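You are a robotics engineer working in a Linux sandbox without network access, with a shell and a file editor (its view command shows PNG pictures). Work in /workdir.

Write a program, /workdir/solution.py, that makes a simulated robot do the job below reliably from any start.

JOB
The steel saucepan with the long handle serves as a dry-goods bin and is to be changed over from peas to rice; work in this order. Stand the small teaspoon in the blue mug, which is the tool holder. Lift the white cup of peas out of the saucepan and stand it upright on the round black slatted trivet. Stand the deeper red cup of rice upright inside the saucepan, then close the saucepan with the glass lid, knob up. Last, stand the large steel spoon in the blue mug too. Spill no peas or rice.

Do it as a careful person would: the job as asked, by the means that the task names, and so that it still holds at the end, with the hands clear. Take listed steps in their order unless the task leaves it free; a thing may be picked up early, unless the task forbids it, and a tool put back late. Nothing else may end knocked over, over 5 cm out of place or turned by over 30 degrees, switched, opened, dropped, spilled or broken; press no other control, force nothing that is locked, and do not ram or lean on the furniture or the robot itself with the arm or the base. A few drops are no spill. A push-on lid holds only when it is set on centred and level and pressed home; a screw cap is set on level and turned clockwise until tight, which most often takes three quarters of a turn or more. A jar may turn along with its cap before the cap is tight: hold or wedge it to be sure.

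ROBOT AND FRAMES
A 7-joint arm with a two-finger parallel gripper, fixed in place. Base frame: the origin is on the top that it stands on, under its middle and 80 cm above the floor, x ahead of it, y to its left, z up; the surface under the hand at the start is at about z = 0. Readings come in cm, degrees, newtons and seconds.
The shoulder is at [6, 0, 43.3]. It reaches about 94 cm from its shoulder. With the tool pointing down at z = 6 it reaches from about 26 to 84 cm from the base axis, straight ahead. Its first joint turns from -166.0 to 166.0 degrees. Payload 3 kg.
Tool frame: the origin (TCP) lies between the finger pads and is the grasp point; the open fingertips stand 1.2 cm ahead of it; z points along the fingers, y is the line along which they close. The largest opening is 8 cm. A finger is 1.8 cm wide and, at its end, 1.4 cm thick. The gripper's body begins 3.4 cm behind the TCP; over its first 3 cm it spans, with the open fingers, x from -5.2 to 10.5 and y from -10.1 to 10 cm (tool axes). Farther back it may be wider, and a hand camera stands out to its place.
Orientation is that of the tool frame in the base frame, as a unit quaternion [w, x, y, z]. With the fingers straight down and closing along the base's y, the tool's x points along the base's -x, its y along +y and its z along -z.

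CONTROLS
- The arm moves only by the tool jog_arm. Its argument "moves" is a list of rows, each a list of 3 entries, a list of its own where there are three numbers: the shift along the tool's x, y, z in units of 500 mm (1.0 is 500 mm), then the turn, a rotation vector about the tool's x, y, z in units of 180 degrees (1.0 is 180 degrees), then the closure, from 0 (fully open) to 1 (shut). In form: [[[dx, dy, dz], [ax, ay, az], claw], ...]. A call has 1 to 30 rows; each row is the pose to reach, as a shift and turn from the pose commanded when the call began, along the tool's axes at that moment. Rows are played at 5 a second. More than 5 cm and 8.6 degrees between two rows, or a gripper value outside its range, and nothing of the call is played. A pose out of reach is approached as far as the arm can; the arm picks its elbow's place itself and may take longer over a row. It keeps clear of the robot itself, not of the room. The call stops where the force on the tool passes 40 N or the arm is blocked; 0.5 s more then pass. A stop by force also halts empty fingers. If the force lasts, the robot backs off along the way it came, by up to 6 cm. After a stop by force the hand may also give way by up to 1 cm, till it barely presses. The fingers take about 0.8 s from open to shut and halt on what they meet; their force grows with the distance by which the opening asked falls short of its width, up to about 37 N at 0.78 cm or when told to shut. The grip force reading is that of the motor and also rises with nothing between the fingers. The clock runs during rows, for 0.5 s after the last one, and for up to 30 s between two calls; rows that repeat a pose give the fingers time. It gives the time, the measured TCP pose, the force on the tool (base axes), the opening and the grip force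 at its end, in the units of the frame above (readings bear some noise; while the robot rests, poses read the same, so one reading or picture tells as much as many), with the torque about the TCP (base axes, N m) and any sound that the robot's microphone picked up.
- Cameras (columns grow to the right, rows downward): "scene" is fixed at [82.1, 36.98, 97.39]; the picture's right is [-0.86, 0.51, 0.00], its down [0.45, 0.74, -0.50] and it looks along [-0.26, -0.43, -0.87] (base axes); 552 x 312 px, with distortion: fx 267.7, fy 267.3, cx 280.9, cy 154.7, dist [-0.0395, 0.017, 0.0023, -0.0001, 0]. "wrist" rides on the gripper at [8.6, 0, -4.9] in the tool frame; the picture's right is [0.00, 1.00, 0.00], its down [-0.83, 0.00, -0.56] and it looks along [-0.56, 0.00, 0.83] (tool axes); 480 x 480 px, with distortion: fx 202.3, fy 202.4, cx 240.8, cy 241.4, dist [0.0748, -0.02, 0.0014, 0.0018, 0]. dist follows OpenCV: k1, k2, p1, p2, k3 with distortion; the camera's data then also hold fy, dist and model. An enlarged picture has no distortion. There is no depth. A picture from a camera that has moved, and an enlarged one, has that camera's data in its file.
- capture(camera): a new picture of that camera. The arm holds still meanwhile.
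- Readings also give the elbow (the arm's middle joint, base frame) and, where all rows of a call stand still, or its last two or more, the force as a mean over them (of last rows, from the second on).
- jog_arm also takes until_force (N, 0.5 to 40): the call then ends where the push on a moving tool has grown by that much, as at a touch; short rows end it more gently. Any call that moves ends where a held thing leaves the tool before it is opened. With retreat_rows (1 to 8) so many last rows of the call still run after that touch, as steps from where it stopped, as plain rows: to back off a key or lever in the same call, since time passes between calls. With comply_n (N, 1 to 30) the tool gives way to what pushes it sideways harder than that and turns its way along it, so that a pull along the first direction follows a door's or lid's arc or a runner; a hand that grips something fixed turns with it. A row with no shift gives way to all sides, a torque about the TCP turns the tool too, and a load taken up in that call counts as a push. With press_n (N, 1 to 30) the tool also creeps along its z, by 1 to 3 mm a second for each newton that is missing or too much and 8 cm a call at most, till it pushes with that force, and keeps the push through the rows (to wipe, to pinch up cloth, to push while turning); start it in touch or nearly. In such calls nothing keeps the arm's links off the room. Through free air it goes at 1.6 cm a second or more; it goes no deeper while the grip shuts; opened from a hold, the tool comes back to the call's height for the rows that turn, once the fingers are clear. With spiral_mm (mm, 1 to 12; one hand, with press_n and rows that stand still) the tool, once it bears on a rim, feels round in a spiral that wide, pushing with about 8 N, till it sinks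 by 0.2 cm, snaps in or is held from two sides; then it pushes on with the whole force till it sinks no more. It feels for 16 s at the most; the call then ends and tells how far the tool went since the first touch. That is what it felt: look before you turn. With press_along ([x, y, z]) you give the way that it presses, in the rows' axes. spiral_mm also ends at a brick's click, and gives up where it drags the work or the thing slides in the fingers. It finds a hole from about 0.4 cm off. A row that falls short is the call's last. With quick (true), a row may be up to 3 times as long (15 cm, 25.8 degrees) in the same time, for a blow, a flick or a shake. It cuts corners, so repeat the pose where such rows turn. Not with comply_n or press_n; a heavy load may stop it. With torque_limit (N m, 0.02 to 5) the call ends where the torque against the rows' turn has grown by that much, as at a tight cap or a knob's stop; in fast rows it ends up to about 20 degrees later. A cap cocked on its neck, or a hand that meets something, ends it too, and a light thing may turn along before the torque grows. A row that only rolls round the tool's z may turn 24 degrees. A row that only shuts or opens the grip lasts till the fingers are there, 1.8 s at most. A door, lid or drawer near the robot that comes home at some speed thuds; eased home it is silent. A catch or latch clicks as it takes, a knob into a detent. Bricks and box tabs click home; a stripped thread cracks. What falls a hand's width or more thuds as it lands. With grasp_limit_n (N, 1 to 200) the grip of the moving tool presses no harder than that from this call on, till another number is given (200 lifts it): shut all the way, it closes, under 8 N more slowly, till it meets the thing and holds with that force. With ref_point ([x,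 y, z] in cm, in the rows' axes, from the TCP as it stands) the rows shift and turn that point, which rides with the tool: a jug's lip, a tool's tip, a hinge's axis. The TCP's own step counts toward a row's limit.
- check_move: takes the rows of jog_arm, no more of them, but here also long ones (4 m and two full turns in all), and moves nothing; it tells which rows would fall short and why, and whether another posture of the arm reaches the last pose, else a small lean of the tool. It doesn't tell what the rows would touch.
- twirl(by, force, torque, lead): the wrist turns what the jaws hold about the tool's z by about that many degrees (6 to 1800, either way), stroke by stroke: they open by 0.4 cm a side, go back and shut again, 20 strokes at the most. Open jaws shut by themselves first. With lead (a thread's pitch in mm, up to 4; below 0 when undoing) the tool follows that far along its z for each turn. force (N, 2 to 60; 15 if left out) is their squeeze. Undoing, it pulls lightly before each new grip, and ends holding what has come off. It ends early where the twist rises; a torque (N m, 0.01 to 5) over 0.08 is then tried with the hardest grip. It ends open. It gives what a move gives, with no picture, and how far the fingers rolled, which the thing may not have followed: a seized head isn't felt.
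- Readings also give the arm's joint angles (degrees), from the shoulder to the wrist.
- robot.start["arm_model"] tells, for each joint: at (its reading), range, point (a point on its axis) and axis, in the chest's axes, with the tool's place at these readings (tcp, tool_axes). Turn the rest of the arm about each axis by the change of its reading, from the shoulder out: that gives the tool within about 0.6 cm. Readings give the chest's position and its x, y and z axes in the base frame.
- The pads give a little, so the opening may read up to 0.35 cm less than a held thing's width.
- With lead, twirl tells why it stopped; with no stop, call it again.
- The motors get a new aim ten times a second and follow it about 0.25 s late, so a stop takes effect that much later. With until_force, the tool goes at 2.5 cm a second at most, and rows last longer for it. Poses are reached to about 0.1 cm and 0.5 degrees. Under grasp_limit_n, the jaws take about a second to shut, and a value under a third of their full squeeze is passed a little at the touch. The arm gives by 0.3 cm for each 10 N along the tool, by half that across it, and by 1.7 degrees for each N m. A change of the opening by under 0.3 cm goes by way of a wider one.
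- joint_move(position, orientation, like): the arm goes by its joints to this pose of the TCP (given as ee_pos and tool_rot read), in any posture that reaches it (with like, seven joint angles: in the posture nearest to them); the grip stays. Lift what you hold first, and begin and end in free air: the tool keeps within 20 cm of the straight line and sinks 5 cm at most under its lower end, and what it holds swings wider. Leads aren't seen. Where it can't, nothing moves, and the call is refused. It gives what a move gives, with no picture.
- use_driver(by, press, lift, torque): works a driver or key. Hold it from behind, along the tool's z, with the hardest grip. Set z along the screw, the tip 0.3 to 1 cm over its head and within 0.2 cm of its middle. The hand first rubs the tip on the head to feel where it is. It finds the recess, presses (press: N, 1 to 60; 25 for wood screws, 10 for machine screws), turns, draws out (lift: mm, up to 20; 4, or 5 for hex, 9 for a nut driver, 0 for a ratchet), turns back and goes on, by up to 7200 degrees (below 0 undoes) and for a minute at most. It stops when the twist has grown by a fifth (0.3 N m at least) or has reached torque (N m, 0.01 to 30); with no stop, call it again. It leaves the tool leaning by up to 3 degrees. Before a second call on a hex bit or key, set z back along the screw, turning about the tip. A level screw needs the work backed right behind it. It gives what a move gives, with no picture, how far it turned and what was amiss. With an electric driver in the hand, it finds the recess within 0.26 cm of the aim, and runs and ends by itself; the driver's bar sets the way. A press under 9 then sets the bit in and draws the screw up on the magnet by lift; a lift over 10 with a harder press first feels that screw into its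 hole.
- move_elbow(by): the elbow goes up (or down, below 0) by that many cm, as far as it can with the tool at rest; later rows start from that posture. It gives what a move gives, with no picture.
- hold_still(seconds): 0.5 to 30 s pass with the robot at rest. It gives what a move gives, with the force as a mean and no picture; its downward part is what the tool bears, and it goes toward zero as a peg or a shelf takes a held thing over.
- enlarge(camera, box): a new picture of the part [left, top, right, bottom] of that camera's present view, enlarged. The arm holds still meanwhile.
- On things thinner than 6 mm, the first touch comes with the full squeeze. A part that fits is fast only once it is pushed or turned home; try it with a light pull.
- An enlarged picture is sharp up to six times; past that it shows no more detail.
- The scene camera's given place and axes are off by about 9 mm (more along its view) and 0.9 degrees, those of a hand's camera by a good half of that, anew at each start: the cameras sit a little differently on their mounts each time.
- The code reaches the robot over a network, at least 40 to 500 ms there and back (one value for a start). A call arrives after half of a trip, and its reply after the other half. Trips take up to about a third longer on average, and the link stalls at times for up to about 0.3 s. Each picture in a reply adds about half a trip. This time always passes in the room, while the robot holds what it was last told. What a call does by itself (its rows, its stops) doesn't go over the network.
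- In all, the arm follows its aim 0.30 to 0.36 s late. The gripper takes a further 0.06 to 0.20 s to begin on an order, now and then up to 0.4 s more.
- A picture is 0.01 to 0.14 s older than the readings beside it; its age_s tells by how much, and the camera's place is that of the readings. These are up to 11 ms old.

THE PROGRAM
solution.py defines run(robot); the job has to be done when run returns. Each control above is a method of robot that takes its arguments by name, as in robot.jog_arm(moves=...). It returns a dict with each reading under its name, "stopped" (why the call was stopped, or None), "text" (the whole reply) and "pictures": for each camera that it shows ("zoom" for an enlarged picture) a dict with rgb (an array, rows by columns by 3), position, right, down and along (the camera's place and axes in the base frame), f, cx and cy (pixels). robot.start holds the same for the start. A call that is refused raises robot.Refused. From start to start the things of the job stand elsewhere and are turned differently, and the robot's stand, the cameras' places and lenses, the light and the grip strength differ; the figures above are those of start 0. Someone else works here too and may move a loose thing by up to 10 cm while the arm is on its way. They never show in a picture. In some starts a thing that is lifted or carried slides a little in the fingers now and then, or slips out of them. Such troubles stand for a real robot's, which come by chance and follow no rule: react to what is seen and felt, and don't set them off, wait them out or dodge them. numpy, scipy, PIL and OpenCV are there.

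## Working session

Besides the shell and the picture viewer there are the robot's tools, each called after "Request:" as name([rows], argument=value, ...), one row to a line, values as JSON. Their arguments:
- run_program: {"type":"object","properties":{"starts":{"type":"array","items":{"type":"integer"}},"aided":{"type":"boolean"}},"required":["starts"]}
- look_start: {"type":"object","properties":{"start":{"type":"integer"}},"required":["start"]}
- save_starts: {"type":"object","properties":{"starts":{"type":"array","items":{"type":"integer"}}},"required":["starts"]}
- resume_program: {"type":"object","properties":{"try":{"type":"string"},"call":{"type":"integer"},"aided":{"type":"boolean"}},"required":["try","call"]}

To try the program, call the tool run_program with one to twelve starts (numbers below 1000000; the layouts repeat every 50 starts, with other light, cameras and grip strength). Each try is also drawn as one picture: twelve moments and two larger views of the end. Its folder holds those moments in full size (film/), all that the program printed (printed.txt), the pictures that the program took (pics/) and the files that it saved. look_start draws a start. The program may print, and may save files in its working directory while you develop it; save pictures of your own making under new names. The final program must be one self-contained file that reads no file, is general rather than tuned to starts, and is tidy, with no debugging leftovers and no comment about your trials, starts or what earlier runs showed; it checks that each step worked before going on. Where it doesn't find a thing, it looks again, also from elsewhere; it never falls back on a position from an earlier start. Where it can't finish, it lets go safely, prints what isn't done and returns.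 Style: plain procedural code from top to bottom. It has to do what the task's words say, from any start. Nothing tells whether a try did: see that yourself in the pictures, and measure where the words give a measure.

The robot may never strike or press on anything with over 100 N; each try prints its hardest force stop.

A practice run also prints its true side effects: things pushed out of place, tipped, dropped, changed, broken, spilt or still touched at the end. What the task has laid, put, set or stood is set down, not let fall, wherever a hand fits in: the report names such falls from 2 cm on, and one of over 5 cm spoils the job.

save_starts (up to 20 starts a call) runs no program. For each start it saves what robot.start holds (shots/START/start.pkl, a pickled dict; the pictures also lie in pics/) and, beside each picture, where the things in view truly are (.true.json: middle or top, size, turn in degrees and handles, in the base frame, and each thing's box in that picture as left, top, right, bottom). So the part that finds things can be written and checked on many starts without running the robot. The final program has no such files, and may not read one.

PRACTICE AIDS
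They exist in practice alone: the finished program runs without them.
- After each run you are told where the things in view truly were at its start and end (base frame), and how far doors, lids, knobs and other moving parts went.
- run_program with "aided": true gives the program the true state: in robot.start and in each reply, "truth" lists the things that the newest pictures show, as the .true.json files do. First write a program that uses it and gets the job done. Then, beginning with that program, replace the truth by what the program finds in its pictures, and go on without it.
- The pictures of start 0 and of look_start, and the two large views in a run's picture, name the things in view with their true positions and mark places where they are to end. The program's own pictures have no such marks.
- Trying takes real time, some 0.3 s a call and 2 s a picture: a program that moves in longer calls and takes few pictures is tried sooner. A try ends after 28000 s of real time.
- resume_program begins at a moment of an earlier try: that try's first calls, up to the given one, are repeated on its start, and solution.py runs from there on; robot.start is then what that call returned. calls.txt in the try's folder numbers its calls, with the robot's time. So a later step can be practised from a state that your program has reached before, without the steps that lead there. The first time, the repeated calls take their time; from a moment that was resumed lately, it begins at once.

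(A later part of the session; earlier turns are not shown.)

View /workdir/dev/m0.png

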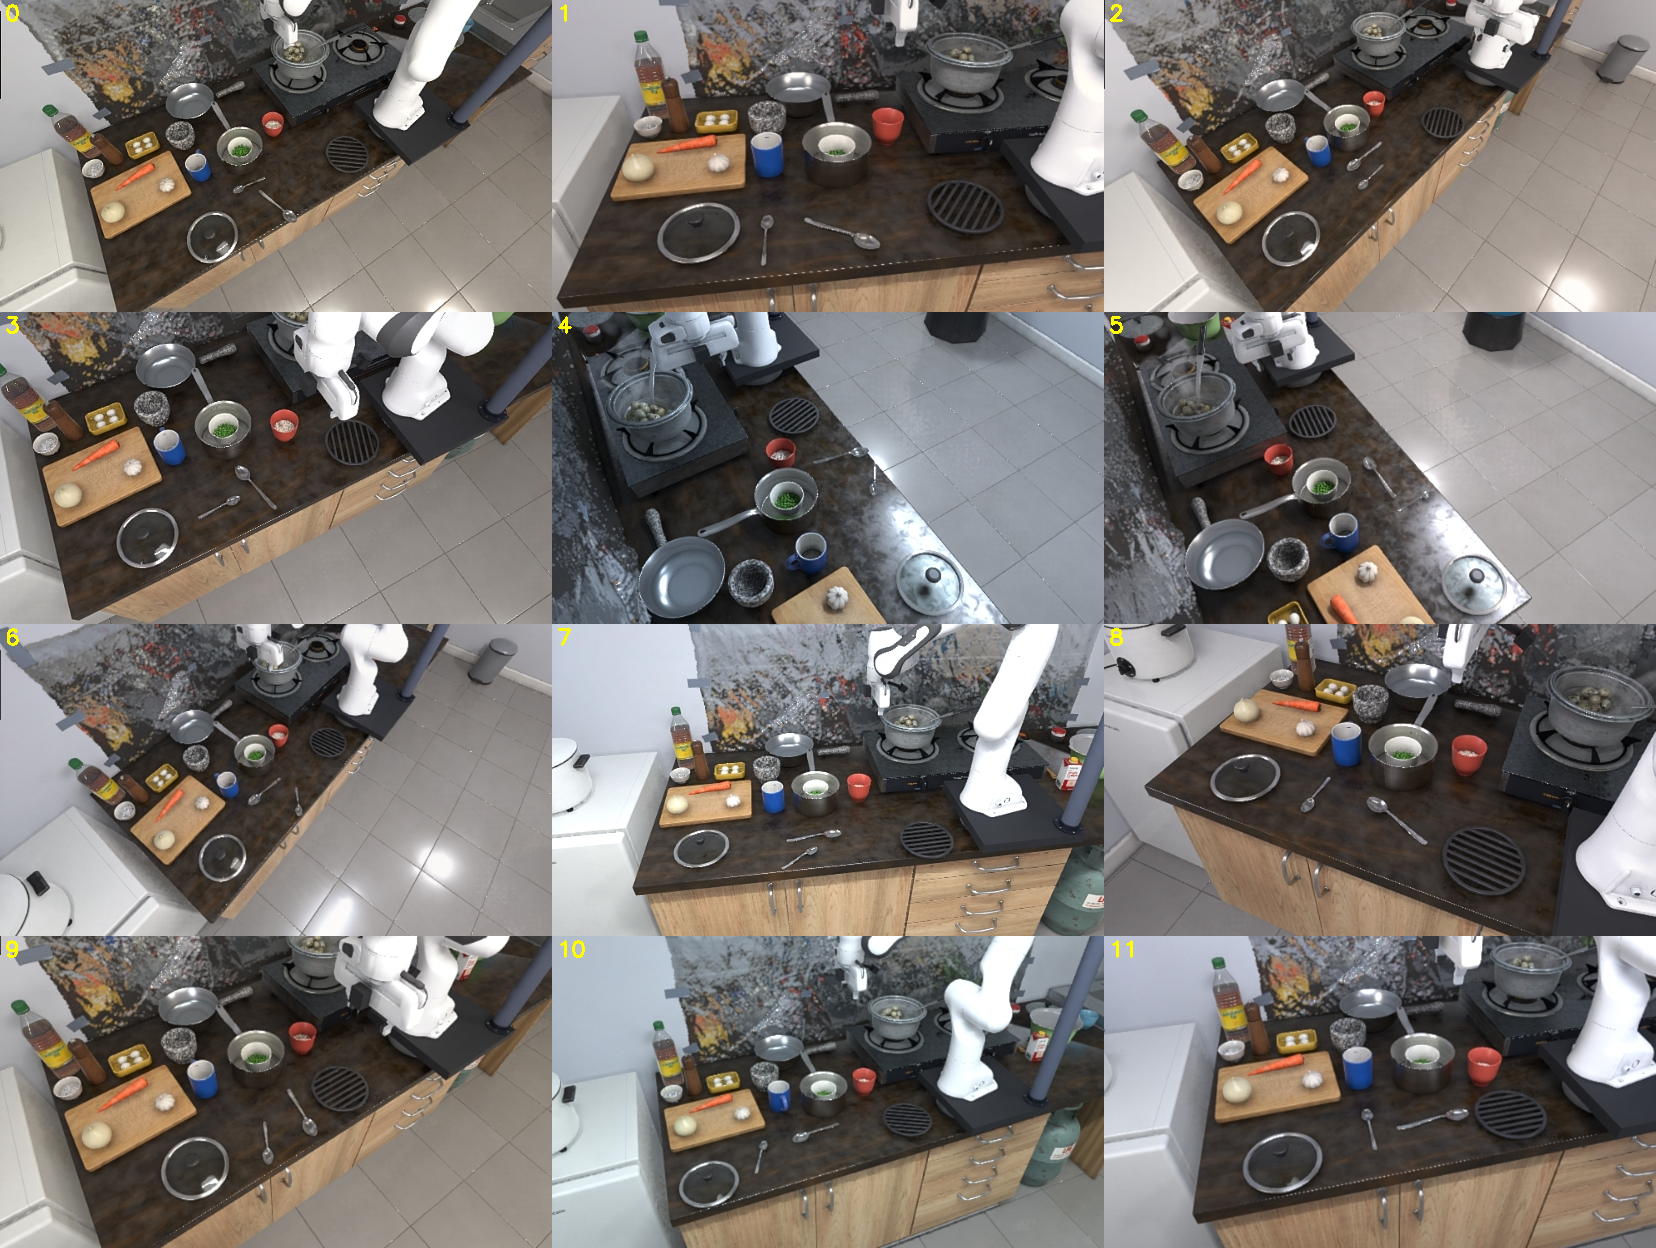

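View /workdir/dev/m1.png

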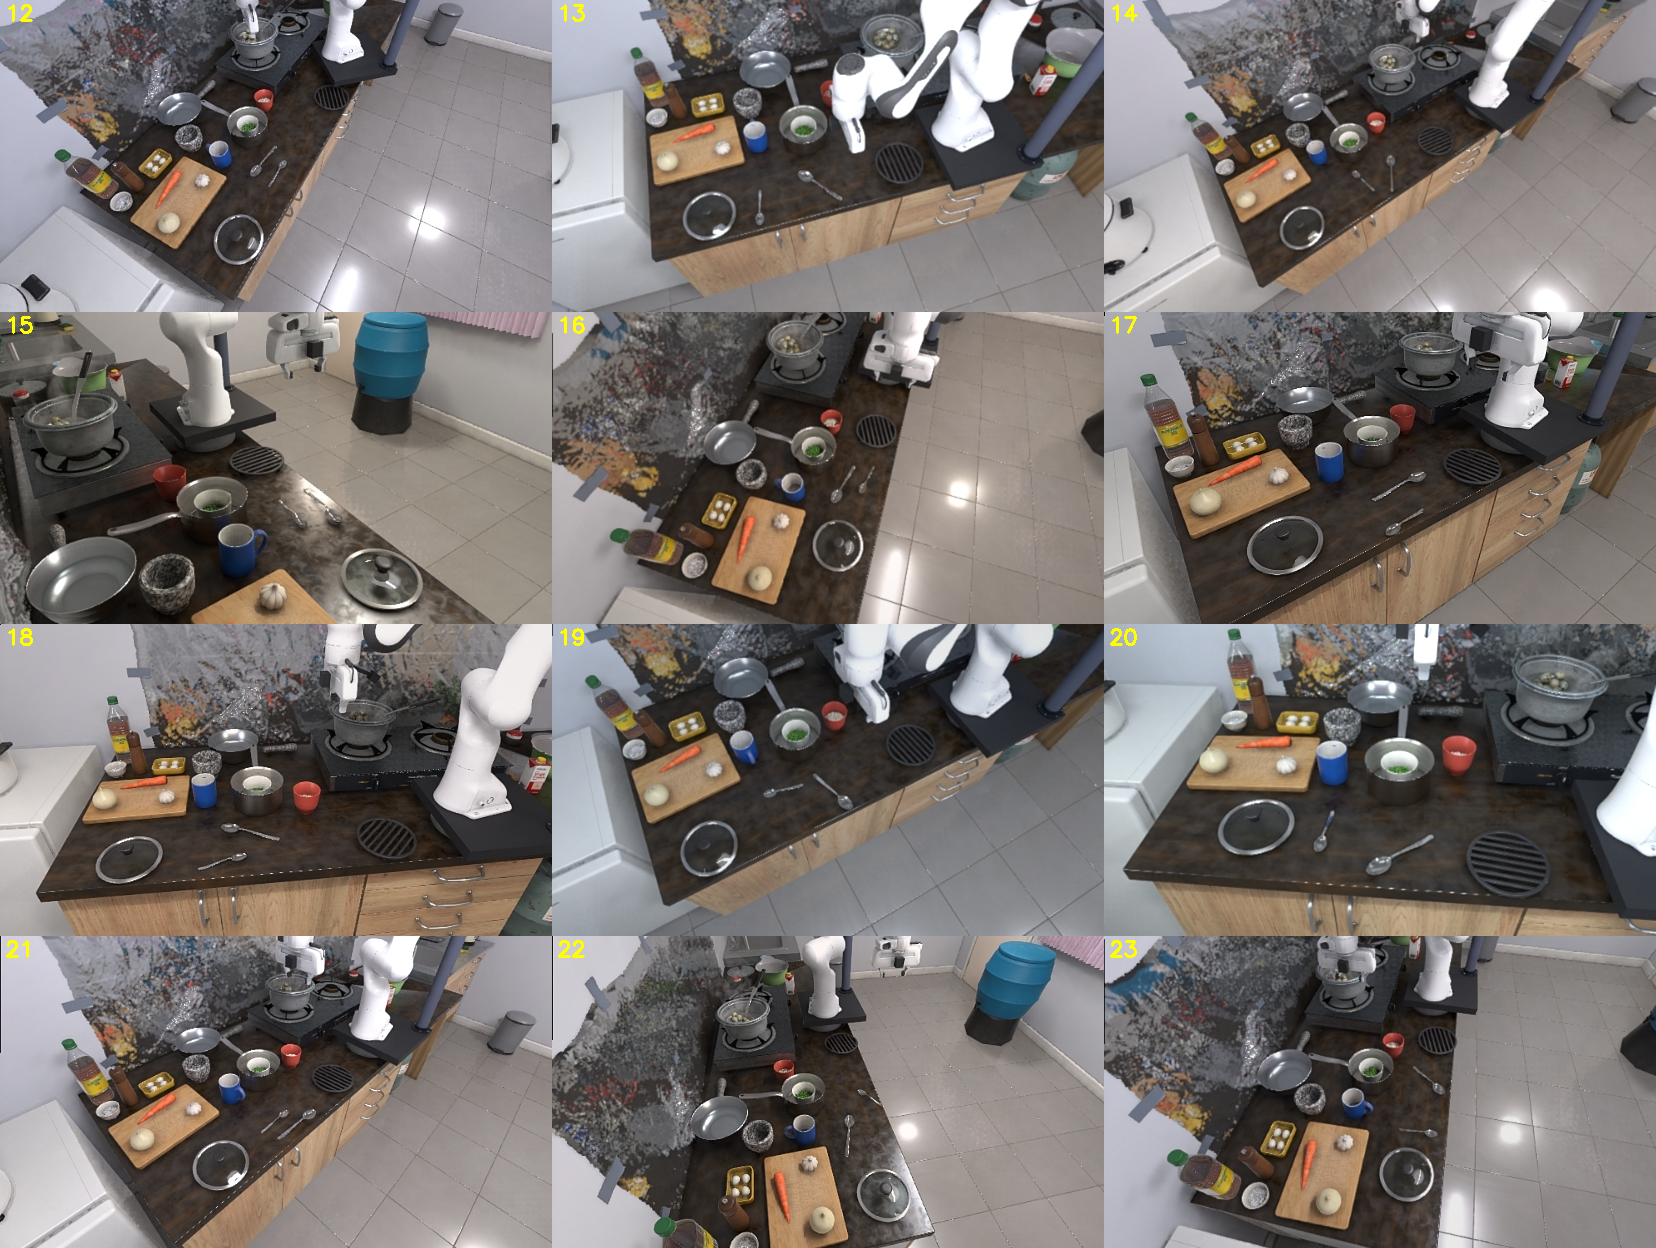

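```bash
cd /workdir; python3 - <<'E'
import pickle,json,numpy as np
for i in range(40):
    s=pickle.load(open(f'shots/{i}/start.pkl','rb'))
    T={}
    for c in ['wrist','scene']:
        for t in json.load(open(f'shots/{i}/pics/000_{c}.true.json'))['things']: T[t['name']]=t
    m=s['arm_model']
    sh=np.array(m['point'][1])+s['chest position']
    d=lambda n:np.linalg.norm(np.array(T[n]['centre'])-sh)
    h=lambda n:np.linalg.norm((np.array(T[n]['centre'])-sh)[:2])
    print(i,s['chest position'],m['point'][0],m['point'][1],np.round(s['chest axes'][0],2),'lid',T['saucepan lid']['centre'],' horiz:',' '.join(f"{n[:9]} {h(n):.0f}" for n in ['saucepan lid','mug','teaspoon','spoon','cup of peas','cup of rice','trivet']), 'lid3d %.1f'%d('saucepan lid'))
E
```

```text
0 [-0.01, -0.0, 43.3] [6.0, 0.0, 0.0] [6.0, 0.0, 0.0] [1. 0. 0.] lid [91.0, 5.1, 2.9]  horiz: saucepan  85 mug 81 teaspoon 65 spoon 60 cup of pe 64 cup of ri 49 trivet 23 lid3d 94.3
1 [-0.01, -0.01, 43.31] [6.0, 0.0, 0.0] [6.0, 0.0, 0.0] [1. 0. 0.] lid [90.8, 0.3, 2.9]  horiz: saucepan  85 mug 73 teaspoon 70 spoon 54 cup of pe 54 cup of ri 46 trivet 23 lid3d 93.9
2 [-0.03, -0.0, 43.3] [6.0, 0.0, 0.0] [6.0, 0.0, 0.0] [ 1. -0.  0.] lid [119.1, -0.5, 2.9]  horiz: saucepan  113 mug 89 teaspoon 79 spoon 74 cup of pe 74 cup of ri 58 trivet 40 lid3d 120.1
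3 [-0.0, 0.01, 43.31] [6.0, 0.0, 0.0] [6.0, 0.0, 0.0] [ 1. -0.  0.] lid [96.3, 1.9, 2.9]  horiz: saucepan  90 mug 77 teaspoon 68 spoon 55 cup of pe 59 cup of ri 40 trivet 20 lid3d 98.9
4 [0.01, -0.01, 43.31] [6.0, 0.0, 0.0] [6.0, 0.0, 0.0] [ 1. -0.  0.] lid [106.3, 2.9, 2.9]  horiz: saucepan  100 mug 82 teaspoon 65 spoon 52 cup of pe 64 cup of ri 47 trivet 28 lid3d 108.2
5 [-0.01, 0.0, 43.3] [6.0, 0.0, 0.0] [6.0, 0.0, 0.0] [ 1. -0.  0.] lid [115.3, 2.8, 2.9]  horiz: saucepan  109 mug 82 teaspoon 78 spoon 64 cup of pe 64 cup of ri 51 trivet 29 lid3d 116.6
6 [0.01, 0.01, 43.31] [6.0, 0.0, 0.0] [6.0, 0.0, 0.0] [1. 0. 0.] lid [98.1, 0.8, 2.9]  horiz: saucepan  92 mug 72 teaspoon 56 spoon 60 cup of pe 54 cup of ri 40 trivet 21 lid3d 100.6
7 [0.0, 0.0, 43.3] [6.0, 0.0, 0.0] [6.0, 0.0, 0.0] [ 1. -0.  0.] lid [102.5, 0.3, 2.9]  horiz: saucepan  97 mug 75 teaspoon 65 spoon 59 cup of pe 59 cup of ri 44 trivet 22 lid3d 104.6
8 [-0.01, 0.01, 43.31] [6.0, 0.0, 0.0] [6.0, 0.0, 0.0] [ 1. -0.  0.] lid [93.5, 0.9, 2.9]  horiz: saucepan  88 mug 70 teaspoon 67 spoon 46 cup of pe 54 cup of ri 44 trivet 24 lid3d 96.4
9 [-0.02, 0.01, 43.29] [6.0, 0.0, 0.0] [6.0, 0.0, 0.0] [ 1. -0.  0.] lid [89.3, 1.6, 2.9]  horiz: saucepan  83 mug 73 teaspoon 64 spoon 49 cup of pe 54 cup of ri 38 trivet 34 lid3d 92.6
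10 [0.01, -0.0, 43.3] [6.0, 0.0, 0.0] [6.0, 0.0, 0.0] [ 1. -0.  0.] lid [99.1, 5.1, 2.9]  horiz: saucepan  93 mug 66 teaspoon 76 spoon 54 cup of pe 50 cup of ri 35 trivet 21 lid3d 101.6
11 [-0.0, -0.01, 43.29] [6.0, 0.0, 0.0] [6.0, 0.0, 0.0] [1. 0. 0.] lid [87.5, 4.6, 2.9]  horiz: saucepan  82 mug 63 teaspoon 60 spoon 44 cup of pe 45 cup of ri 28 trivet 24 lid3d 91.1
12 [-0.02, 0.01, 43.3] [6.0, 0.0, 0.0] [6.0, 0.0, 0.0] [1. 0. 0.] lid [74.2, 80.5, 2.9]  horiz: saucepan  106 mug 83 teaspoon 75 spoon 72 cup of pe 65 cup of ri 48 trivet 25 lid3d 113.0
13 [0.0, 0.01, 43.29] [6.0, 0.0, 0.0] [6.0, 0.0, 0.0] [ 1. -0.  0.] lid [96.5, 4.0, 2.9]  horiz: saucepan  91 mug 73 teaspoon 74 spoon 51 cup of pe 54 cup of ri 49 trivet 20 lid3d 99.2
14 [-0.0, 0.0, 43.3] [6.0, 0.0, 0.0] [6.0, 0.0, 0.0] [ 1. -0.  0.] lid [114.0, 3.3, 2.9]  horiz: saucepan  108 mug 90 teaspoon 76 spoon 63 cup of pe 73 cup of ri 58 trivet 34 lid3d 115.4
15 [-0.01, 0.0, 43.28] [6.0, 0.0, 0.0] [6.0, 0.0, 0.0] [ 1. -0.  0.] lid [85.4, 3.1, 2.9]  horiz: saucepan  79 mug 61 teaspoon 49 spoon 51 cup of pe 45 cup of ri 33 trivet 22 lid3d 89.1
16 [-0.0, 0.01, 43.31] [6.0, 0.0, 0.0] [6.0, 0.0, 0.0] [ 1. -0.  0.] lid [94.4, 1.0, 2.9]  horiz: saucepan  88 mug 77 teaspoon 60 spoon 65 cup of pe 59 cup of ri 44 trivet 36 lid3d 97.2
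17 [0.0, 0.0, 43.3] [6.0, 0.0, 0.0] [6.0, 0.0, 0.0] [ 1. -0.  0.] lid [85.2, 1.5, 2.9]  horiz: saucepan  79 mug 60 teaspoon 52 spoon 44 cup of pe 45 cup of ri 35 trivet 20 lid3d 88.9
18 [0.01, 0.0, 43.3] [6.0, 0.0, 0.0] [6.0, 0.0, 0.0] [ 1. -0.  0.] lid [104.8, 4.8, 2.9]  horiz: saucepan  99 mug 82 teaspoon 73 spoon 64 cup of pe 64 cup of ri 47 trivet 24 lid3d 106.8
19 [0.0, 0.02, 43.29] [6.0, 0.0, 0.0] [6.0, 0.0, 0.0] [1. 0. 0.] lid [108.8, 4.0, 2.9]  horiz: saucepan  103 mug 82 teaspoon 74 spoon 59 cup of pe 64 cup of ri 49 trivet 25 lid3d 110.5
20 [-0.0, 0.02, 43.29] [6.0, 0.0, 0.0] [6.0, 0.0, 0.0] [1. 0. 0.] lid [90.4, -0.7, 2.9]  horiz: saucepan  84 mug 73 teaspoon 68 spoon 49 cup of pe 54 cup of ri 44 trivet 26 lid3d 93.6
21 [-0.01, -0.01, 43.3] [6.0, 0.0, 0.0] [6.0, 0.0, 0.0] [ 1. -0.  0.] lid [93.8, 3.6, 2.9]  horiz: saucepan  88 mug 68 teaspoon 63 spoon 59 cup of pe 54 cup of ri 38 trivet 29 lid3d 96.7
22 [0.01, -0.01, 43.31] [6.0, 0.0, 0.0] [6.0, 0.0, 0.0] [ 1. -0.  0.] lid [107.6, 1.8, 2.9]  horiz: saucepan  102 mug 77 teaspoon 60 spoon 77 cup of pe 59 cup of ri 48 trivet 20 lid3d 109.3
23 [0.0, -0.01, 43.29] [6.0, 0.0, 0.0] [6.0, 0.0, 0.0] [ 1. -0.  0.] lid [93.5, 1.6, 2.9]  horiz: saucepan  88 mug 70 teaspoon 72 spoon 47 cup of pe 54 cup of ri 37 trivet 24 lid3d 96.4
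24 [0.01, 0.01, 43.3] [6.0, 0.0, 0.0] [6.0, 0.0, 0.0] [1. 0. 0.] lid [89.2, 3.8, 2.9]  horiz: saucepan  83 mug 62 teaspoon 50 spoon 45 cup of pe 45 cup of ri 40 trivet 19 lid3d 92.6
25 [-0.0, -0.0, 43.31] [6.0, 0.0, 0.0] [6.0, 0.0, 0.0] [1. 0. 0.] lid [76.4, 76.9, 2.9]  horiz: saucepan  104 mug 71 teaspoon 80 spoon 54 cup of pe 55 cup of ri 38 trivet 33 lid3d 111.8
26 [-0.01, 0.0, 43.29] [6.0, 0.0, 0.0] [6.0, 0.0, 0.0] [1. 0. 0.] lid [91.7, -1.3, 2.9]  horiz: saucepan  86 mug 69 teaspoon 45 spoon 66 cup of pe 54 cup of ri 41 trivet 20 lid3d 94.8
27 [0.01, 0.01, 43.29] [6.0, 0.0, 0.0] [6.0, 0.0, 0.0] [ 1. -0.  0.] lid [116.6, 3.2, 2.9]  horiz: saucepan  111 mug 90 teaspoon 81 spoon 74 cup of pe 73 cup of ri 58 trivet 33 lid3d 117.8
28 [0.01, -0.0, 43.3] [6.0, 0.0, 0.0] [6.0, 0.0, 0.0] [ 1. -0.  0.] lid [116.2, 1.8, 2.9]  horiz: saucepan  110 mug 86 teaspoon 83 spoon 74 cup of pe 73 cup of ri 63 trivet 37 lid3d 117.4
29 [-0.01, -0.02, 43.3] [6.0, 0.0, 0.0] [6.0, 0.0, 0.0] [ 1. -0.  0.] lid [95.6, 1.2, 2.9]  horiz: saucepan  90 mug 71 teaspoon 69 spoon 51 cup of pe 54 cup of ri 37 trivet 27 lid3d 98.3
30 [-0.0, -0.01, 43.28] [6.0, 0.0, 0.0] [6.0, 0.0, 0.0] [ 1. -0.  0.] lid [92.7, 0.6, 2.9]  horiz: saucepan  87 mug 61 teaspoon 69 spoon 48 cup of pe 45 cup of ri 30 trivet 20 lid3d 95.6
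31 [-0.0, -0.01, 43.29] [6.0, 0.0, 0.0] [6.0, 0.0, 0.0] [ 1. -0.  0.] lid [113.5, 4.3, 2.9]  horiz: saucepan  108 mug 82 teaspoon 73 spoon 62 cup of pe 64 cup of ri 47 trivet 27 lid3d 114.9
32 [-0.01, -0.01, 43.29] [6.0, 0.0, 0.0] [6.0, 0.0, 0.0] [ 1. -0.  0.] lid [109.9, 5.2, 2.9]  horiz: saucepan  104 mug 70 teaspoon 76 spoon 48 cup of pe 54 cup of ri 38 trivet 30 lid3d 111.6
33 [-0.01, 0.01, 43.32] [6.0, 0.0, 0.0] [6.0, 0.0, 0.0] [ 1. -0.  0.] lid [113.4, 2.0, 2.9]  horiz: saucepan  107 mug 76 teaspoon 57 spoon 62 cup of pe 59 cup of ri 42 trivet 25 lid3d 114.8
34 [-0.0, 0.01, 43.3] [6.0, 0.0, 0.0] [6.0, 0.0, 0.0] [1. 0. 0.] lid [96.9, 1.9, 2.9]  horiz: saucepan  91 mug 77 teaspoon 68 spoon 55 cup of pe 59 cup of ri 41 trivet 21 lid3d 99.5
35 [0.01, -0.01, 43.31] [6.0, 0.0, 0.0] [6.0, 0.0, 0.0] [ 1. -0.  0.] lid [97.9, 0.4, 2.9]  horiz: saucepan  92 mug 71 teaspoon 52 spoon 54 cup of pe 54 cup of ri 41 trivet 21 lid3d 100.4
36 [-0.01, 0.01, 43.29] [6.0, 0.0, 0.0] [6.0, 0.0, 0.0] [ 1. -0.  0.] lid [102.5, 2.8, 2.9]  horiz: saucepan  97 mug 82 teaspoon 70 spoon 50 cup of pe 64 cup of ri 50 trivet 21 lid3d 104.7
37 [0.02, 0.0, 43.29] [6.0, 0.0, 0.0] [6.0, 0.0, 0.0] [ 1. -0.  0.] lid [116.8, 0.0, 2.9]  horiz: saucepan  111 mug 88 teaspoon 76 spoon 74 cup of pe 73 cup of ri 56 trivet 45 lid3d 117.9
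38 [0.01, -0.01, 43.29] [6.0, 0.0, 0.0] [6.0, 0.0, 0.0] [1. 0. 0.] lid [93.8, 5.0, 2.9]  horiz: saucepan  88 mug 71 teaspoon 67 spoon 49 cup of pe 54 cup of ri 45 trivet 21 lid3d 96.8
39 [0.0, -0.01, 43.31] [6.0, 0.0, 0.0] [6.0, 0.0, 0.0] [ 1. -0.  0.] lid [91.5, 3.0, 2.9]  horiz: saucepan  86 mug 77 teaspoon 65 spoon 47 cup of pe 59 cup of ri 44 trivet 21 lid3d 94.6
```

```bash
cd /workdir; python3 - <<'E'
import pickle,json,numpy as np,collections
A=collections.defaultdict(list)
for i in range(40):
    for c in ['wrist','scene']:
        for t in json.load(open(f'shots/{i}/pics/000_{c}.true.json'))['things']: A[t['name']].append((i,t))
for n,l in A.items():
    print(n,len(l),sorted(set(i for i,_ in l))[:12]); print('    ',l[0])
print(set(tuple(t['size']) for n in ['spoon','teaspoon','mug','saucepan lid','cup of rice','cup of peas'] for i,t in A[n]))
for i,t in A['skimmer']: print(i,t)
E
```

```text
teaspoon 80 [0, 1, 2, 3, 4, 5, 6, 7, 8, 9, 10, 11]
     (0, {'name': 'teaspoon', 'centre': [70.4, -6.0, 0.7], 'size': [14.0, 2.9, 1.4], 'yaw': -3.0, 'tilt': 0, 'foot_top_z': [0.0, 1.4], 'handles': [[68.5, -5.9, 0.7]], 'box': [367, 272, 377, 291]})
mug 80 [0, 1, 2, 3, 4, 5, 6, 7, 8, 9, 10, 11]
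     (0, {'name': 'mug', 'centre': [83.8, -22.1, 4.8], 'size': [11.6, 7.8, 9.5], 'yaw': -116.0, 'tilt': 0, 'foot_top_z': [0.0, 9.5], 'handles': [[81.5, -26.9, 5.6]], 'box': [281, 319, 325, 363]})
cup of peas 80 [0, 1, 2, 3, 4, 5, 6, 7, 8, 9, 10, 11]
     (0, {'name': 'cup of peas', 'centre': [67.0, -19.0, 4.3], 'size': [9.6, 9.4, 7.5], 'yaw': 180.0, 'tilt': 0, 'foot_top_z': [0.5, 8.0], 'box': [304, 283, 351, 320]})
trivet 80 [0, 1, 2, 3, 4, 5, 6, 7, 8, 9, 10, 11]
     (0, {'name': 'trivet', 'centre': [28.8, 2.9, 0.9], 'size': [18.0, 18.0, 1.8], 'yaw': -37.0, 'tilt': 0, 'foot_top_z': [0.0, 1.8], 'box': [459, 71, 489, 165]})
cup of rice 80 [0, 1, 2, 3, 4, 5, 6, 7, 8, 9, 10, 11]
     (0, {'name': 'cup of rice', 'centre': [49.4, -23.4, 4.3], 'size': [9.0, 8.8, 8.5], 'yaw': -65.0, 'tilt': 0, 'foot_top_z': [0.0, 8.5], 'box': [299, 210, 355, 264]})
saucepan 80 [0, 1, 2, 3, 4, 5, 6, 7, 8, 9, 10, 11]
     (0, {'name': 'saucepan', 'centre': [67.0, -27.3, 4.9], 'size': [34.4, 17.8, 9.7], 'yaw': -90.0, 'tilt': 0, 'foot_top_z': [0.0, 9.7], 'handles': [[67.0, -38.3, 8.5]], 'box': [213, 258, 376, 336]})
saucepan lid 80 [0, 1, 2, 3, 4, 5, 6, 7, 8, 9, 10, 11]
     (0, {'name': 'saucepan lid', 'centre': [91.0, 5.1, 2.9], 'size': [18.0, 18.0, 5.8], 'yaw': 97.0, 'tilt': 0, 'foot_top_z': [0.0, 5.8], 'handles': [[91.0, 5.1, 5.2]], 'box': [369, 321, 415, 357]})
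spoon 80 [0, 1, 2, 3, 4, 5, 6, 7, 8, 9, 10, 11]
     (0, {'name': 'spoon', 'centre': [65.5, 7.0, 0.9], 'size': [18.9, 3.9, 1.8], 'yaw': 106.0, 'tilt': 0, 'foot_top_z': [0.0, 1.8], 'handles': [[66.3, 4.5, 0.8]], 'box': [384, 270, 479, 289]})
quail egg 182 [0, 1, 4, 5, 6, 7, 8, 10, 12, 14, 18, 21]
     (0, {'name': 'quail egg', 'centre': [29.7, -42.7, 18.5], 'size': [3.4, 2.7, 2.7], 'yaw': -31.0, 'tilt': 107, 'foot_top_z': [16.7, 20.4], 'box': [182, 93, 216, 138]})
aluminium pot 40 [0, 1, 4, 5, 6, 7, 10, 12, 14, 18, 21, 23]
     (0, {'name': 'aluminium pot', 'centre': [25.0, -41.5, 18.4], 'size': [25.0, 25.0, 11.2], 'yaw': -180.0, 'tilt': 0, 'foot_top_z': [12.8, 24.0], 'box': [-3, -5, 443, 224]})
left burner knob 20 [1, 5, 6, 18, 21, 23, 26, 33, 34, 37]
     (1, {'name': 'left burner knob', 'centre': [15.0, -18.9, 5.1], 'handles': [[15.0, -18.1, 5.1]], 'moves': 'turns', 'axis': [0.0, 1.0, 0.0], 'pivot': [15.0, -19.8, 5.1], 'now': 0.0, 'shut_open': [0.0, 160.0]})
skimmer 26 [1, 5, 6, 10, 14, 18, 21, 23, 26, 27, 33, 34]
     (1, {'name': 'skimmer', 'centre': [6.3, -38.5, 24.2], 'size': [35.7, 12.6, 15.5], 'yaw': 149.0, 'tilt': 3, 'foot_top_z': [15.6, 32.8]})
burner cap 4 [1, 26]
     (1, {'name': 'burner cap', 'centre': [15.0, -41.5, 10.8], 'size': [8.6, 8.6, 1.2], 'yaw': 180.0, 'tilt': 0, 'foot_top_z': [10.2, 11.4]})
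pan support 10 [6, 10, 23, 26, 38]
     (6, {'name': 'pan support', 'centre': [13.7, -41.5, 11.0], 'size': [25.4, 26.7, 3.5], 'yaw': 180.0, 'tilt': 0, 'foot_top_z': [9.3, 12.8], 'box': [54, -4, 220, 68]})
pestle 6 [6, 23, 26]
     (6, {'name': 'pestle', 'centre': [45.0, -55.0, 1.9], 'size': [15.1, 3.9, 3.9], 'yaw': -180.0, 'tilt': 0, 'foot_top_z': [0.0, 3.9], 'handles': [[48.0, -55.0, 1.6]], 'box': [92, 148, 134, 223]})
{(9.0, 8.8, 8.5), (9.6, 9.4, 7.5), (18.0, 18.0, 5.8), (14.0, 2.9, 1.4), (18.9, 3.9, 1.8), (11.6, 7.8, 9.5)}
1 {'name': 'skimmer', 'centre': [6.3, -38.5, 24.2], 'size': [35.7, 12.6, 15.5], 'yaw': 149.0, 'tilt': 3, 'foot_top_z': [15.6, 32.8]}
1 {'name': 'skimmer', 'centre': [6.3, -38.5, 24.2], 'size': [35.7, 12.6, 15.5], 'yaw': 149.0, 'tilt': 3, 'foot_top_z': [15.6, 32.8], 'box': [390, 30, 513, 63]}
5 {'name': 'skimmer', 'centre': [16.3, -38.5, 24.2], 'size': [35.7, 12.6, 15.5], 'yaw': 149.0, 'tilt': 3, 'foot_top_z': [15.6, 32.8]}
5 {'name': 'skimmer', 'centre': [16.3, -38.5, 24.2], 'size': [35.7, 12.6, 15.5], 'yaw': 149.0, 'tilt': 3, 'foot_top_z': [15.6, 32.8], 'box': [68, 13, 110, 104]}
6 {'name': 'skimmer', 'centre': [6.3, -38.5, 24.2], 'size': [35.7, 12.6, 15.5], 'yaw': 149.0, 'tilt': 3, 'foot_top_z': [15.6, 32.8]}
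6 {'name': 'skimmer', 'centre': [6.3, -38.5, 24.2], 'size': [35.7, 12.6, 15.5], 'yaw': 149.0, 'tilt': 3, 'foot_top_z': [15.6, 32.8], 'box': [259, 0, 327, 46]}
10 {'name': 'skimmer', 'centre': [1.3, -38.5, 24.2], 'size': [35.7, 12.6, 15.5], 'yaw': 149.0, 'tilt': 3, 'foot_top_z': [15.6, 32.8]}
10 {'name': 'skimmer', 'centre': [1.3, -38.5, 24.2], 'size': [35.7, 12.6, 15.5], 'yaw': 149.0, 'tilt': 3, 'foot_top_z': [15.6, 32.8], 'box': [325, 61, 393, 83]}
14 {'name': 'skimmer', 'centre': [26.3, -38.5, 24.2], 'size': [35.7, 12.6, 15.5], 'yaw': 149.0, 'tilt': 3, 'foot_top_z': [15.6, 32.8], 'box': [123, -5, 402, 294]}
14 {'name': 'skimmer', 'centre': [26.3, -38.5, 24.2], 'size': [35.7, 12.6, 15.5], 'yaw': 149.0, 'tilt': 3, 'foot_top_z': [15.6, 32.8], 'box': [272, 35, 340, 69]}
18 {'name': 'skimmer', 'centre': [16.3, -38.5, 24.2], 'size': [35.7, 12.6, 15.5], 'yaw': 149.0, 'tilt': 3, 'foot_top_z': [15.6, 32.8]}
18 {'name': 'skimmer', 'centre': [16.3, -38.5, 24.2], 'size': [35.7, 12.6, 15.5], 'yaw': 149.0, 'tilt': 3, 'foot_top_z': [15.6, 32.8], 'box': [342, 72, 442, 98]}
21 {'name': 'skimmer', 'centre': [6.3, -38.5, 24.2], 'size': [35.7, 12.6, 15.5], 'yaw': 149.0, 'tilt': 3, 'foot_top_z': [15.6, 32.8]}
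21 {'name': 'skimmer', 'centre': [6.3, -38.5, 24.2], 'size': [35.7, 12.6, 15.5], 'yaw': 149.0, 'tilt': 3, 'foot_top_z': [15.6, 32.8], 'box': [274, 23, 341, 56]}
23 {'name': 'skimmer', 'centre': [6.3, -38.5, 24.2], 'size': [35.7, 12.6, 15.5], 'yaw': 149.0, 'tilt': 3, 'foot_top_z': [15.6, 32.8]}
23 {'name': 'skimmer', 'centre': [6.3, -38.5, 24.2], 'size': [35.7, 12.6, 15.5], 'yaw': 149.0, 'tilt': 3, 'foot_top_z': [15.6, 32.8], 'box': [220, -2, 270, 45]}
26 {'name': 'skimmer', 'centre': [6.3, -38.5, 24.2], 'size': [35.7, 12.6, 15.5], 'yaw': 149.0, 'tilt': 3, 'foot_top_z': [15.6, 32.8]}
26 {'name': 'skimmer', 'centre': [6.3, -38.5, 24.2], 'size': [35.7, 12.6, 15.5], 'yaw': 149.0, 'tilt': 3, 'foot_top_z': [15.6, 32.8], 'box': [161, 23, 194, 49]}
27 {'name': 'skimmer', 'centre': [26.3, -38.5, 24.2], 'size': [35.7, 12.6, 15.5], 'yaw': 149.0, 'tilt': 3, 'foot_top_z': [15.6, 32.8], 'box': [119, -4, 262, 229]}
27 {'name': 'skimmer', 'centre': [26.3, -38.5, 24.2], 'size': [35.7, 12.6, 15.5], 'yaw': 149.0, 'tilt': 3, 'foot_top_z': [15.6, 32.8], 'box': [285, 45, 353, 75]}
33 {'name': 'skimmer', 'centre': [11.3, -38.5, 24.2], 'size': [35.7, 12.6, 15.5], 'yaw': 149.0, 'tilt': 3, 'foot_top_z': [15.6, 32.8]}
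33 {'name': 'skimmer', 'centre': [11.3, -38.5, 24.2], 'size': [35.7, 12.6, 15.5], 'yaw': 149.0, 'tilt': 3, 'foot_top_z': [15.6, 32.8], 'box': [365, 61, 469, 86]}
34 {'name': 'skimmer', 'centre': [11.3, -38.5, 24.2], 'size': [35.7, 12.6, 15.5], 'yaw': 149.0, 'tilt': 3, 'foot_top_z': [15.6, 32.8]}
34 {'name': 'skimmer', 'centre': [11.3, -38.5, 24.2], 'size': [35.7, 12.6, 15.5], 'yaw': 149.0, 'tilt': 3, 'foot_top_z': [15.6, 32.8], 'box': [317, 25, 426, 60]}
38 {'name': 'skimmer', 'centre': [6.3, -38.5, 24.2], 'size': [35.7, 12.6, 15.5], 'yaw': 149.0, 'tilt': 3, 'foot_top_z': [15.6, 32.8], 'box': [43, -4, 123, 15]}
38 {'name': 'skimmer', 'centre': [6.3, -38.5, 24.2], 'size': [35.7, 12.6, 15.5], 'yaw': 149.0, 'tilt': 3, 'foot_top_z': [15.6, 32.8], 'box': [417, 77, 527, 99]}
```

```bash
cd /workdir; cat > dev/base.py <<'E'
import numpy as np, cv2
from scipy.spatial.transform import Rotation as Rot

def q2R(q): return Rot.from_quat([q[1],q[2],q[3],q[0]]).as_matrix()
def R2q(R):
    x,y,z,w=Rot.from_matrix(R).as_quat(); return [float(w),float(x),float(y),float(z)]
def Rz(a): return Rot.from_euler('z',a,degrees=True).as_matrix()
def Ry(a): return Rot.from_euler('y',a,degrees=True).as_matrix()
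def Rx(a): return Rot.from_euler('x',a,degrees=True).as_matrix()
DOWN=np.diag([-1.,1,-1])
def proj(p,P):
    P=np.atleast_2d(P)-p['position']
    x=P@p['right'];y=P@p['down'];z=P@p['along'];x=x/z;y=y/z
    k1,k2,p1,p2,k3=p.get('dist',np.zeros(5))
    r=x*x+y*y;s=1+k1*r+k2*r*r+k3*r**3
    return np.c_[p['cx']+p['f']*(x*s+2*p1*x*y+p2*(r+2*x*x)),p['cy']+p.get('fy',p['f'])*(y*s+p1*(r+2*y*y)+2*p2*x*y)]
class Arm:
    def __init__(s,robot):
        s.r=robot;s.last=robot.start;s.p=np.array(robot.start['ee_pos'],float);s.R=q2R(robot.start['tool_rot']);s.g=0.0
    def go(s,p=None,R=None,g=None,step=4.5,astep=8,hold=0,**kw):
        p=s.p if p is None else np.array(p,float);R=s.R if R is None else R;g=s.g if g is None else g
        rv=Rot.from_matrix(s.R.T@R).as_rotvec()
        n=max(1,int(np.ceil(max(np.linalg.norm(p-s.p)/step,np.degrees(np.linalg.norm(rv))/astep))))
        poses=[(s.p+(p-s.p)*k/n,s.R@Rot.from_rotvec(rv*k/n).as_matrix()) for k in range(1,n+1)]+[(p,R)]*hold
        while poses:
            ch,poses=poses[:30],poses[30:]
            rows=[[(s.R.T@(a-s.p)/50).tolist(),(Rot.from_matrix(s.R.T@b).as_rotvec()/np.pi).tolist(),g] for a,b in ch]
            s.last=s.r.jog_arm(moves=rows,**kw);s.p,s.R=ch[-1];s.g=g
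            if s.last['stopped'] or np.linalg.norm(s.p-s.last['ee_pos'])>0.8:
                print('STOP',s.last['stopped'],s.p,s.last['text'])
                s.p=np.array(s.last['ee_pos']);s.R=q2R(s.last['tool_rot']);break
        return s.last
E
cat dev/base.py > solution.py; cat >> solution.py <<'E'
def run(robot):
    A=Arm(robot)
    T={t['name']:t for t in robot.start['truth']}
    print(robot.start.keys())
    for n in ['saucepan lid','spoon','mug','saucepan','aluminium pot']:
        u,v=proj(robot.start['pictures']['scene'],T[n]['centre'])[0]
        r=robot.enlarge(camera='scene',box=[int(u-46),int(v-40),int(u+46),int(v+40)])
        z=r['pictures']['zoom'];print(n,{k:(x if k!='rgb' else x.shape) for k,x in z.items()})
    print(r['text'])
    r=A.go([50,-10,35]);print(r['text'],r.keys(),r['pictures'].keys())
    r=A.go([72,0,20],DOWN@Ry(-10));print(r['text'])
    robot.capture(camera='wrist')
    r=A.go([78,5,12],Ry(-30)@DOWN);print(r['text'])
    robot.capture(camera='wrist')
    r=robot.enlarge(camera='wrist',box=[140,120,340,320])
    z=r['pictures']['zoom'];print({k:(x if k!='rgb' else x.shape) for k,x in z.items()})
    for x in [88,90,91,92,93,94]:
        for a in [30,40,47,55,65]:
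            p=np.array([x,0,5.2]);R=Ry(-a)@DOWN
            rows=[[(A.R.T@(p-A.p)/50).tolist(),(Rot.from_matrix(A.R.T@R).as_rotvec()/np.pi).tolist(),0]]
            c=robot.check_move(moves=rows);print(x,a,c['text'])
    print(c)
    r=A.go([62,-19,22],DOWN);robot.capture(camera='wrist')
    r=A.go([60,5,15],DOWN);robot.capture(camera='wrist')
    r=A.go([60,5,15],DOWN,g=1,hold=4);robot.capture(camera='wrist');print(r['text'])
E
```

```text
(no output)
```

Request:
run_program(starts=[1], aided=true)

```text
start 1: the program ran to its end; ended at 34 s after 47 calls; force stops 0; side effects: none; picture: runs/004_start1/film.png
truly, at the start (base frame, cm): teaspoon middle [76.0, 4.2, 0.7], turned -95.0 degrees; mug middle [75.0, -22.8, 4.8], turned -90.0 degrees; cup of peas middle [57.0, -19.0, 4.3], turned 180.0 degrees; trivet middle [28.5, 0.3, 0.9], turned -131.0 degrees; cup of rice middle [40.6, -30.6, 4.3], turned 171.0 degrees; saucepan middle [57.0, -27.3, 4.9], turned -90.0 degrees; saucepan lid middle [90.8, 0.3, 2.9], turned 12.0 degrees; spoon middle [59.3, 4.5, 0.9], turned 143.0 degrees; aluminium pot middle [15.0, -41.5, 18.4], turned -180.0 degrees; quail egg middle [16.8, -45.9, 20.0], turned 25.0 degrees; quail egg middle [14.6, -44.5, 19.0], turned -111.0 degrees; left burner knob middle [15.0, -18.9, 5.1], turned to 0.0 degrees (shut 0.0, open 160.0); quail egg middle [12.9, -46.3, 20.3], turned -171.0 degrees; skimmer middle [6.3, -38.5, 24.2], turned 149.0 degrees; quail egg middle [12.1, -44.4, 18.3], turned 93.0 degrees; burner cap middle [15.0, -41.5, 10.8], turned 180.0 degrees
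truly, at the end (base frame, cm): teaspoon middle [76.0, 4.2, 0.7], turned -95.0 degrees; mug middle [75.0, -22.8, 4.8], turned -90.0 degrees; cup of peas middle [57.0, -19.0, 4.3], turned 180.0 degrees; trivet middle [28.5, 0.3, 0.9], turned -131.0 degrees; saucepan middle [57.0, -27.3, 4.9], turned -90.0 degrees; saucepan lid middle [90.8, 0.3, 2.9], turned 12.0 degrees; spoon middle [59.3, 4.5, 0.9], turned 143.0 degrees; garlic bulb middle [88.0, -21.0, 4.4], turned -160.0 degrees
truly, parts that move: left burner knob turns from 0 (shut) to 160 (open) degrees: 0 at the start, 0 to 0 on the way, 0 at the end
ast pose from here)', 'would fall short': 'row 1 (row 1: joint 2 at its end (1 is at the shoulder); short by 3.2 cm and 6.0 degrees; no clear posture reaches the last pose from here)', 'truth': [{'name': 'teaspoon', 'centre': [76.0, 4.2, 0.7], 'size': [14.0, 2.9, 1.4], 'yaw': -95.0, 'tilt': 0, 'foot_top_z': [0.0, 1.4], 'handles': [[76.1, 6.1, 0.7]]}, {'name': 'mug', 'centre': [75.0, -22.8, 4.8], 'size': [11.6, 7.8, 9.5], 'yaw': -90.0, 'tilt': 0, 'foot_top_z': [0.0, 9.5], 'handles': [[75.0, -28.2, 5.6]]}, {'name': 'cup of peas', 'centre': [57.0, -19.0, 4.3], 'size': [9.6, 9.4, 7.5], 'yaw': 180.0, 'tilt': 0, 'foot_top_z': [0.5, 8.0]}, {'name': 'trivet', 'centre': [28.5, 0.3, 0.9], 'size': [18.0, 18.0, 1.8], 'yaw': -131.0, 'tilt': 0, 'foot_top_z': [0.0, 1.8]}, {'name': 'cup of rice', 'centre': [40.6, -30.6, 4.3], 'size': [9.0, 8.8, 8.5], 'yaw': 171.0, 'tilt': 0, 'foot_top_z': [0.0, 8.5]}, {'name': 'saucepan', 'centre': [57.0, -27.3, 4.9], 'size': [34.4, 17.8, 9.7], 'yaw': -90.0, 'tilt': 0, 'foot_top_z': [0.0, 9.7], 'handles': [[57.0, -38.3, 8.5]]}, {'name': 'saucepan lid', 'centre': [90.8, 0.3, 2.9], 'size': [18.0, 18.0, 5.8], 'yaw': 12.0, 'tilt': 0, 'foot_top_z':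 [0.0, 5.8], 'handles': [[90.8, 0.3, 5.2]]}, {'name': 'spoon', 'centre': [59.3, 4.5, 0.9], 'size': [18.9, 3.9, 1.8], 'yaw': 143.0, 'tilt': 0, 'foot_top_z': [0.0, 1.8], 'handles': [[61.4, 2.9, 0.8]]}, {'name': 'garlic bulb', 'centre': [88.0, -21.0, 4.4], 'size': [5.6, 5.6, 5.1], 'yaw': -160.0, 'tilt': 0, 'foot_top_z': [1.8, 6.9]}, {'name': 'wooden board', 'centre': [98.0, -25.0, 0.9], 'size': [33.0, 23.0, 1.8], 'yaw': -178.0, 'tilt': 0, 'foot_top_z': [0.0, 1.8]}, {'name': 'onion', 'centre': [108.0, -20.0, 5.7], 'size': [7.4, 7.4, 7.8], 'yaw': -180.0, 'tilt': 0, 'foot_top_z': [1.8, 9.6]}, {'name': 'carrot', 'centre': [98.0, -31.0, 3.4], 'size': [16.7, 3.3, 3.2], 'yaw': -172.0, 'tilt': 0, 'foot_top_z': [1.8, 5.0]}, {'name': 'mortar', 'centre': [75.0, -38.0, 4.3], 'size': [11.0, 10.7, 8.5], 'yaw': 180.0, 'tilt': 0, 'foot_top_z': [0.0, 8.5]}], 'pictures': {}}
time_s: 32.9
ee_pos: [59.9, 5.21, 15.29]
tool_rot: [-0.001, 0.002, 1.0, 0.0]
contact_force: [0.3, -0.2, -1.3]
mean force: [0.01, 0.1, 0.08]
ft_torque: [-0.01, 0.0, -0.02]
grip_width: 0.0
finger_force: 26.3
joint angles: [17.7, 28.1, -11.0, 127.7, 12.2, 25.1, -2.9]
elbow: [27.47, 5.28, 67.31]
joints allow a turn about the tool's z of: [150.0, -250.0]
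chest position: [-0.01, -0.01, 43.31]
chest axes: [[1.0, 0.0, 0.0], [0.0, 1.0, 0.0], [0.0, 0.0, 1.0]]
```

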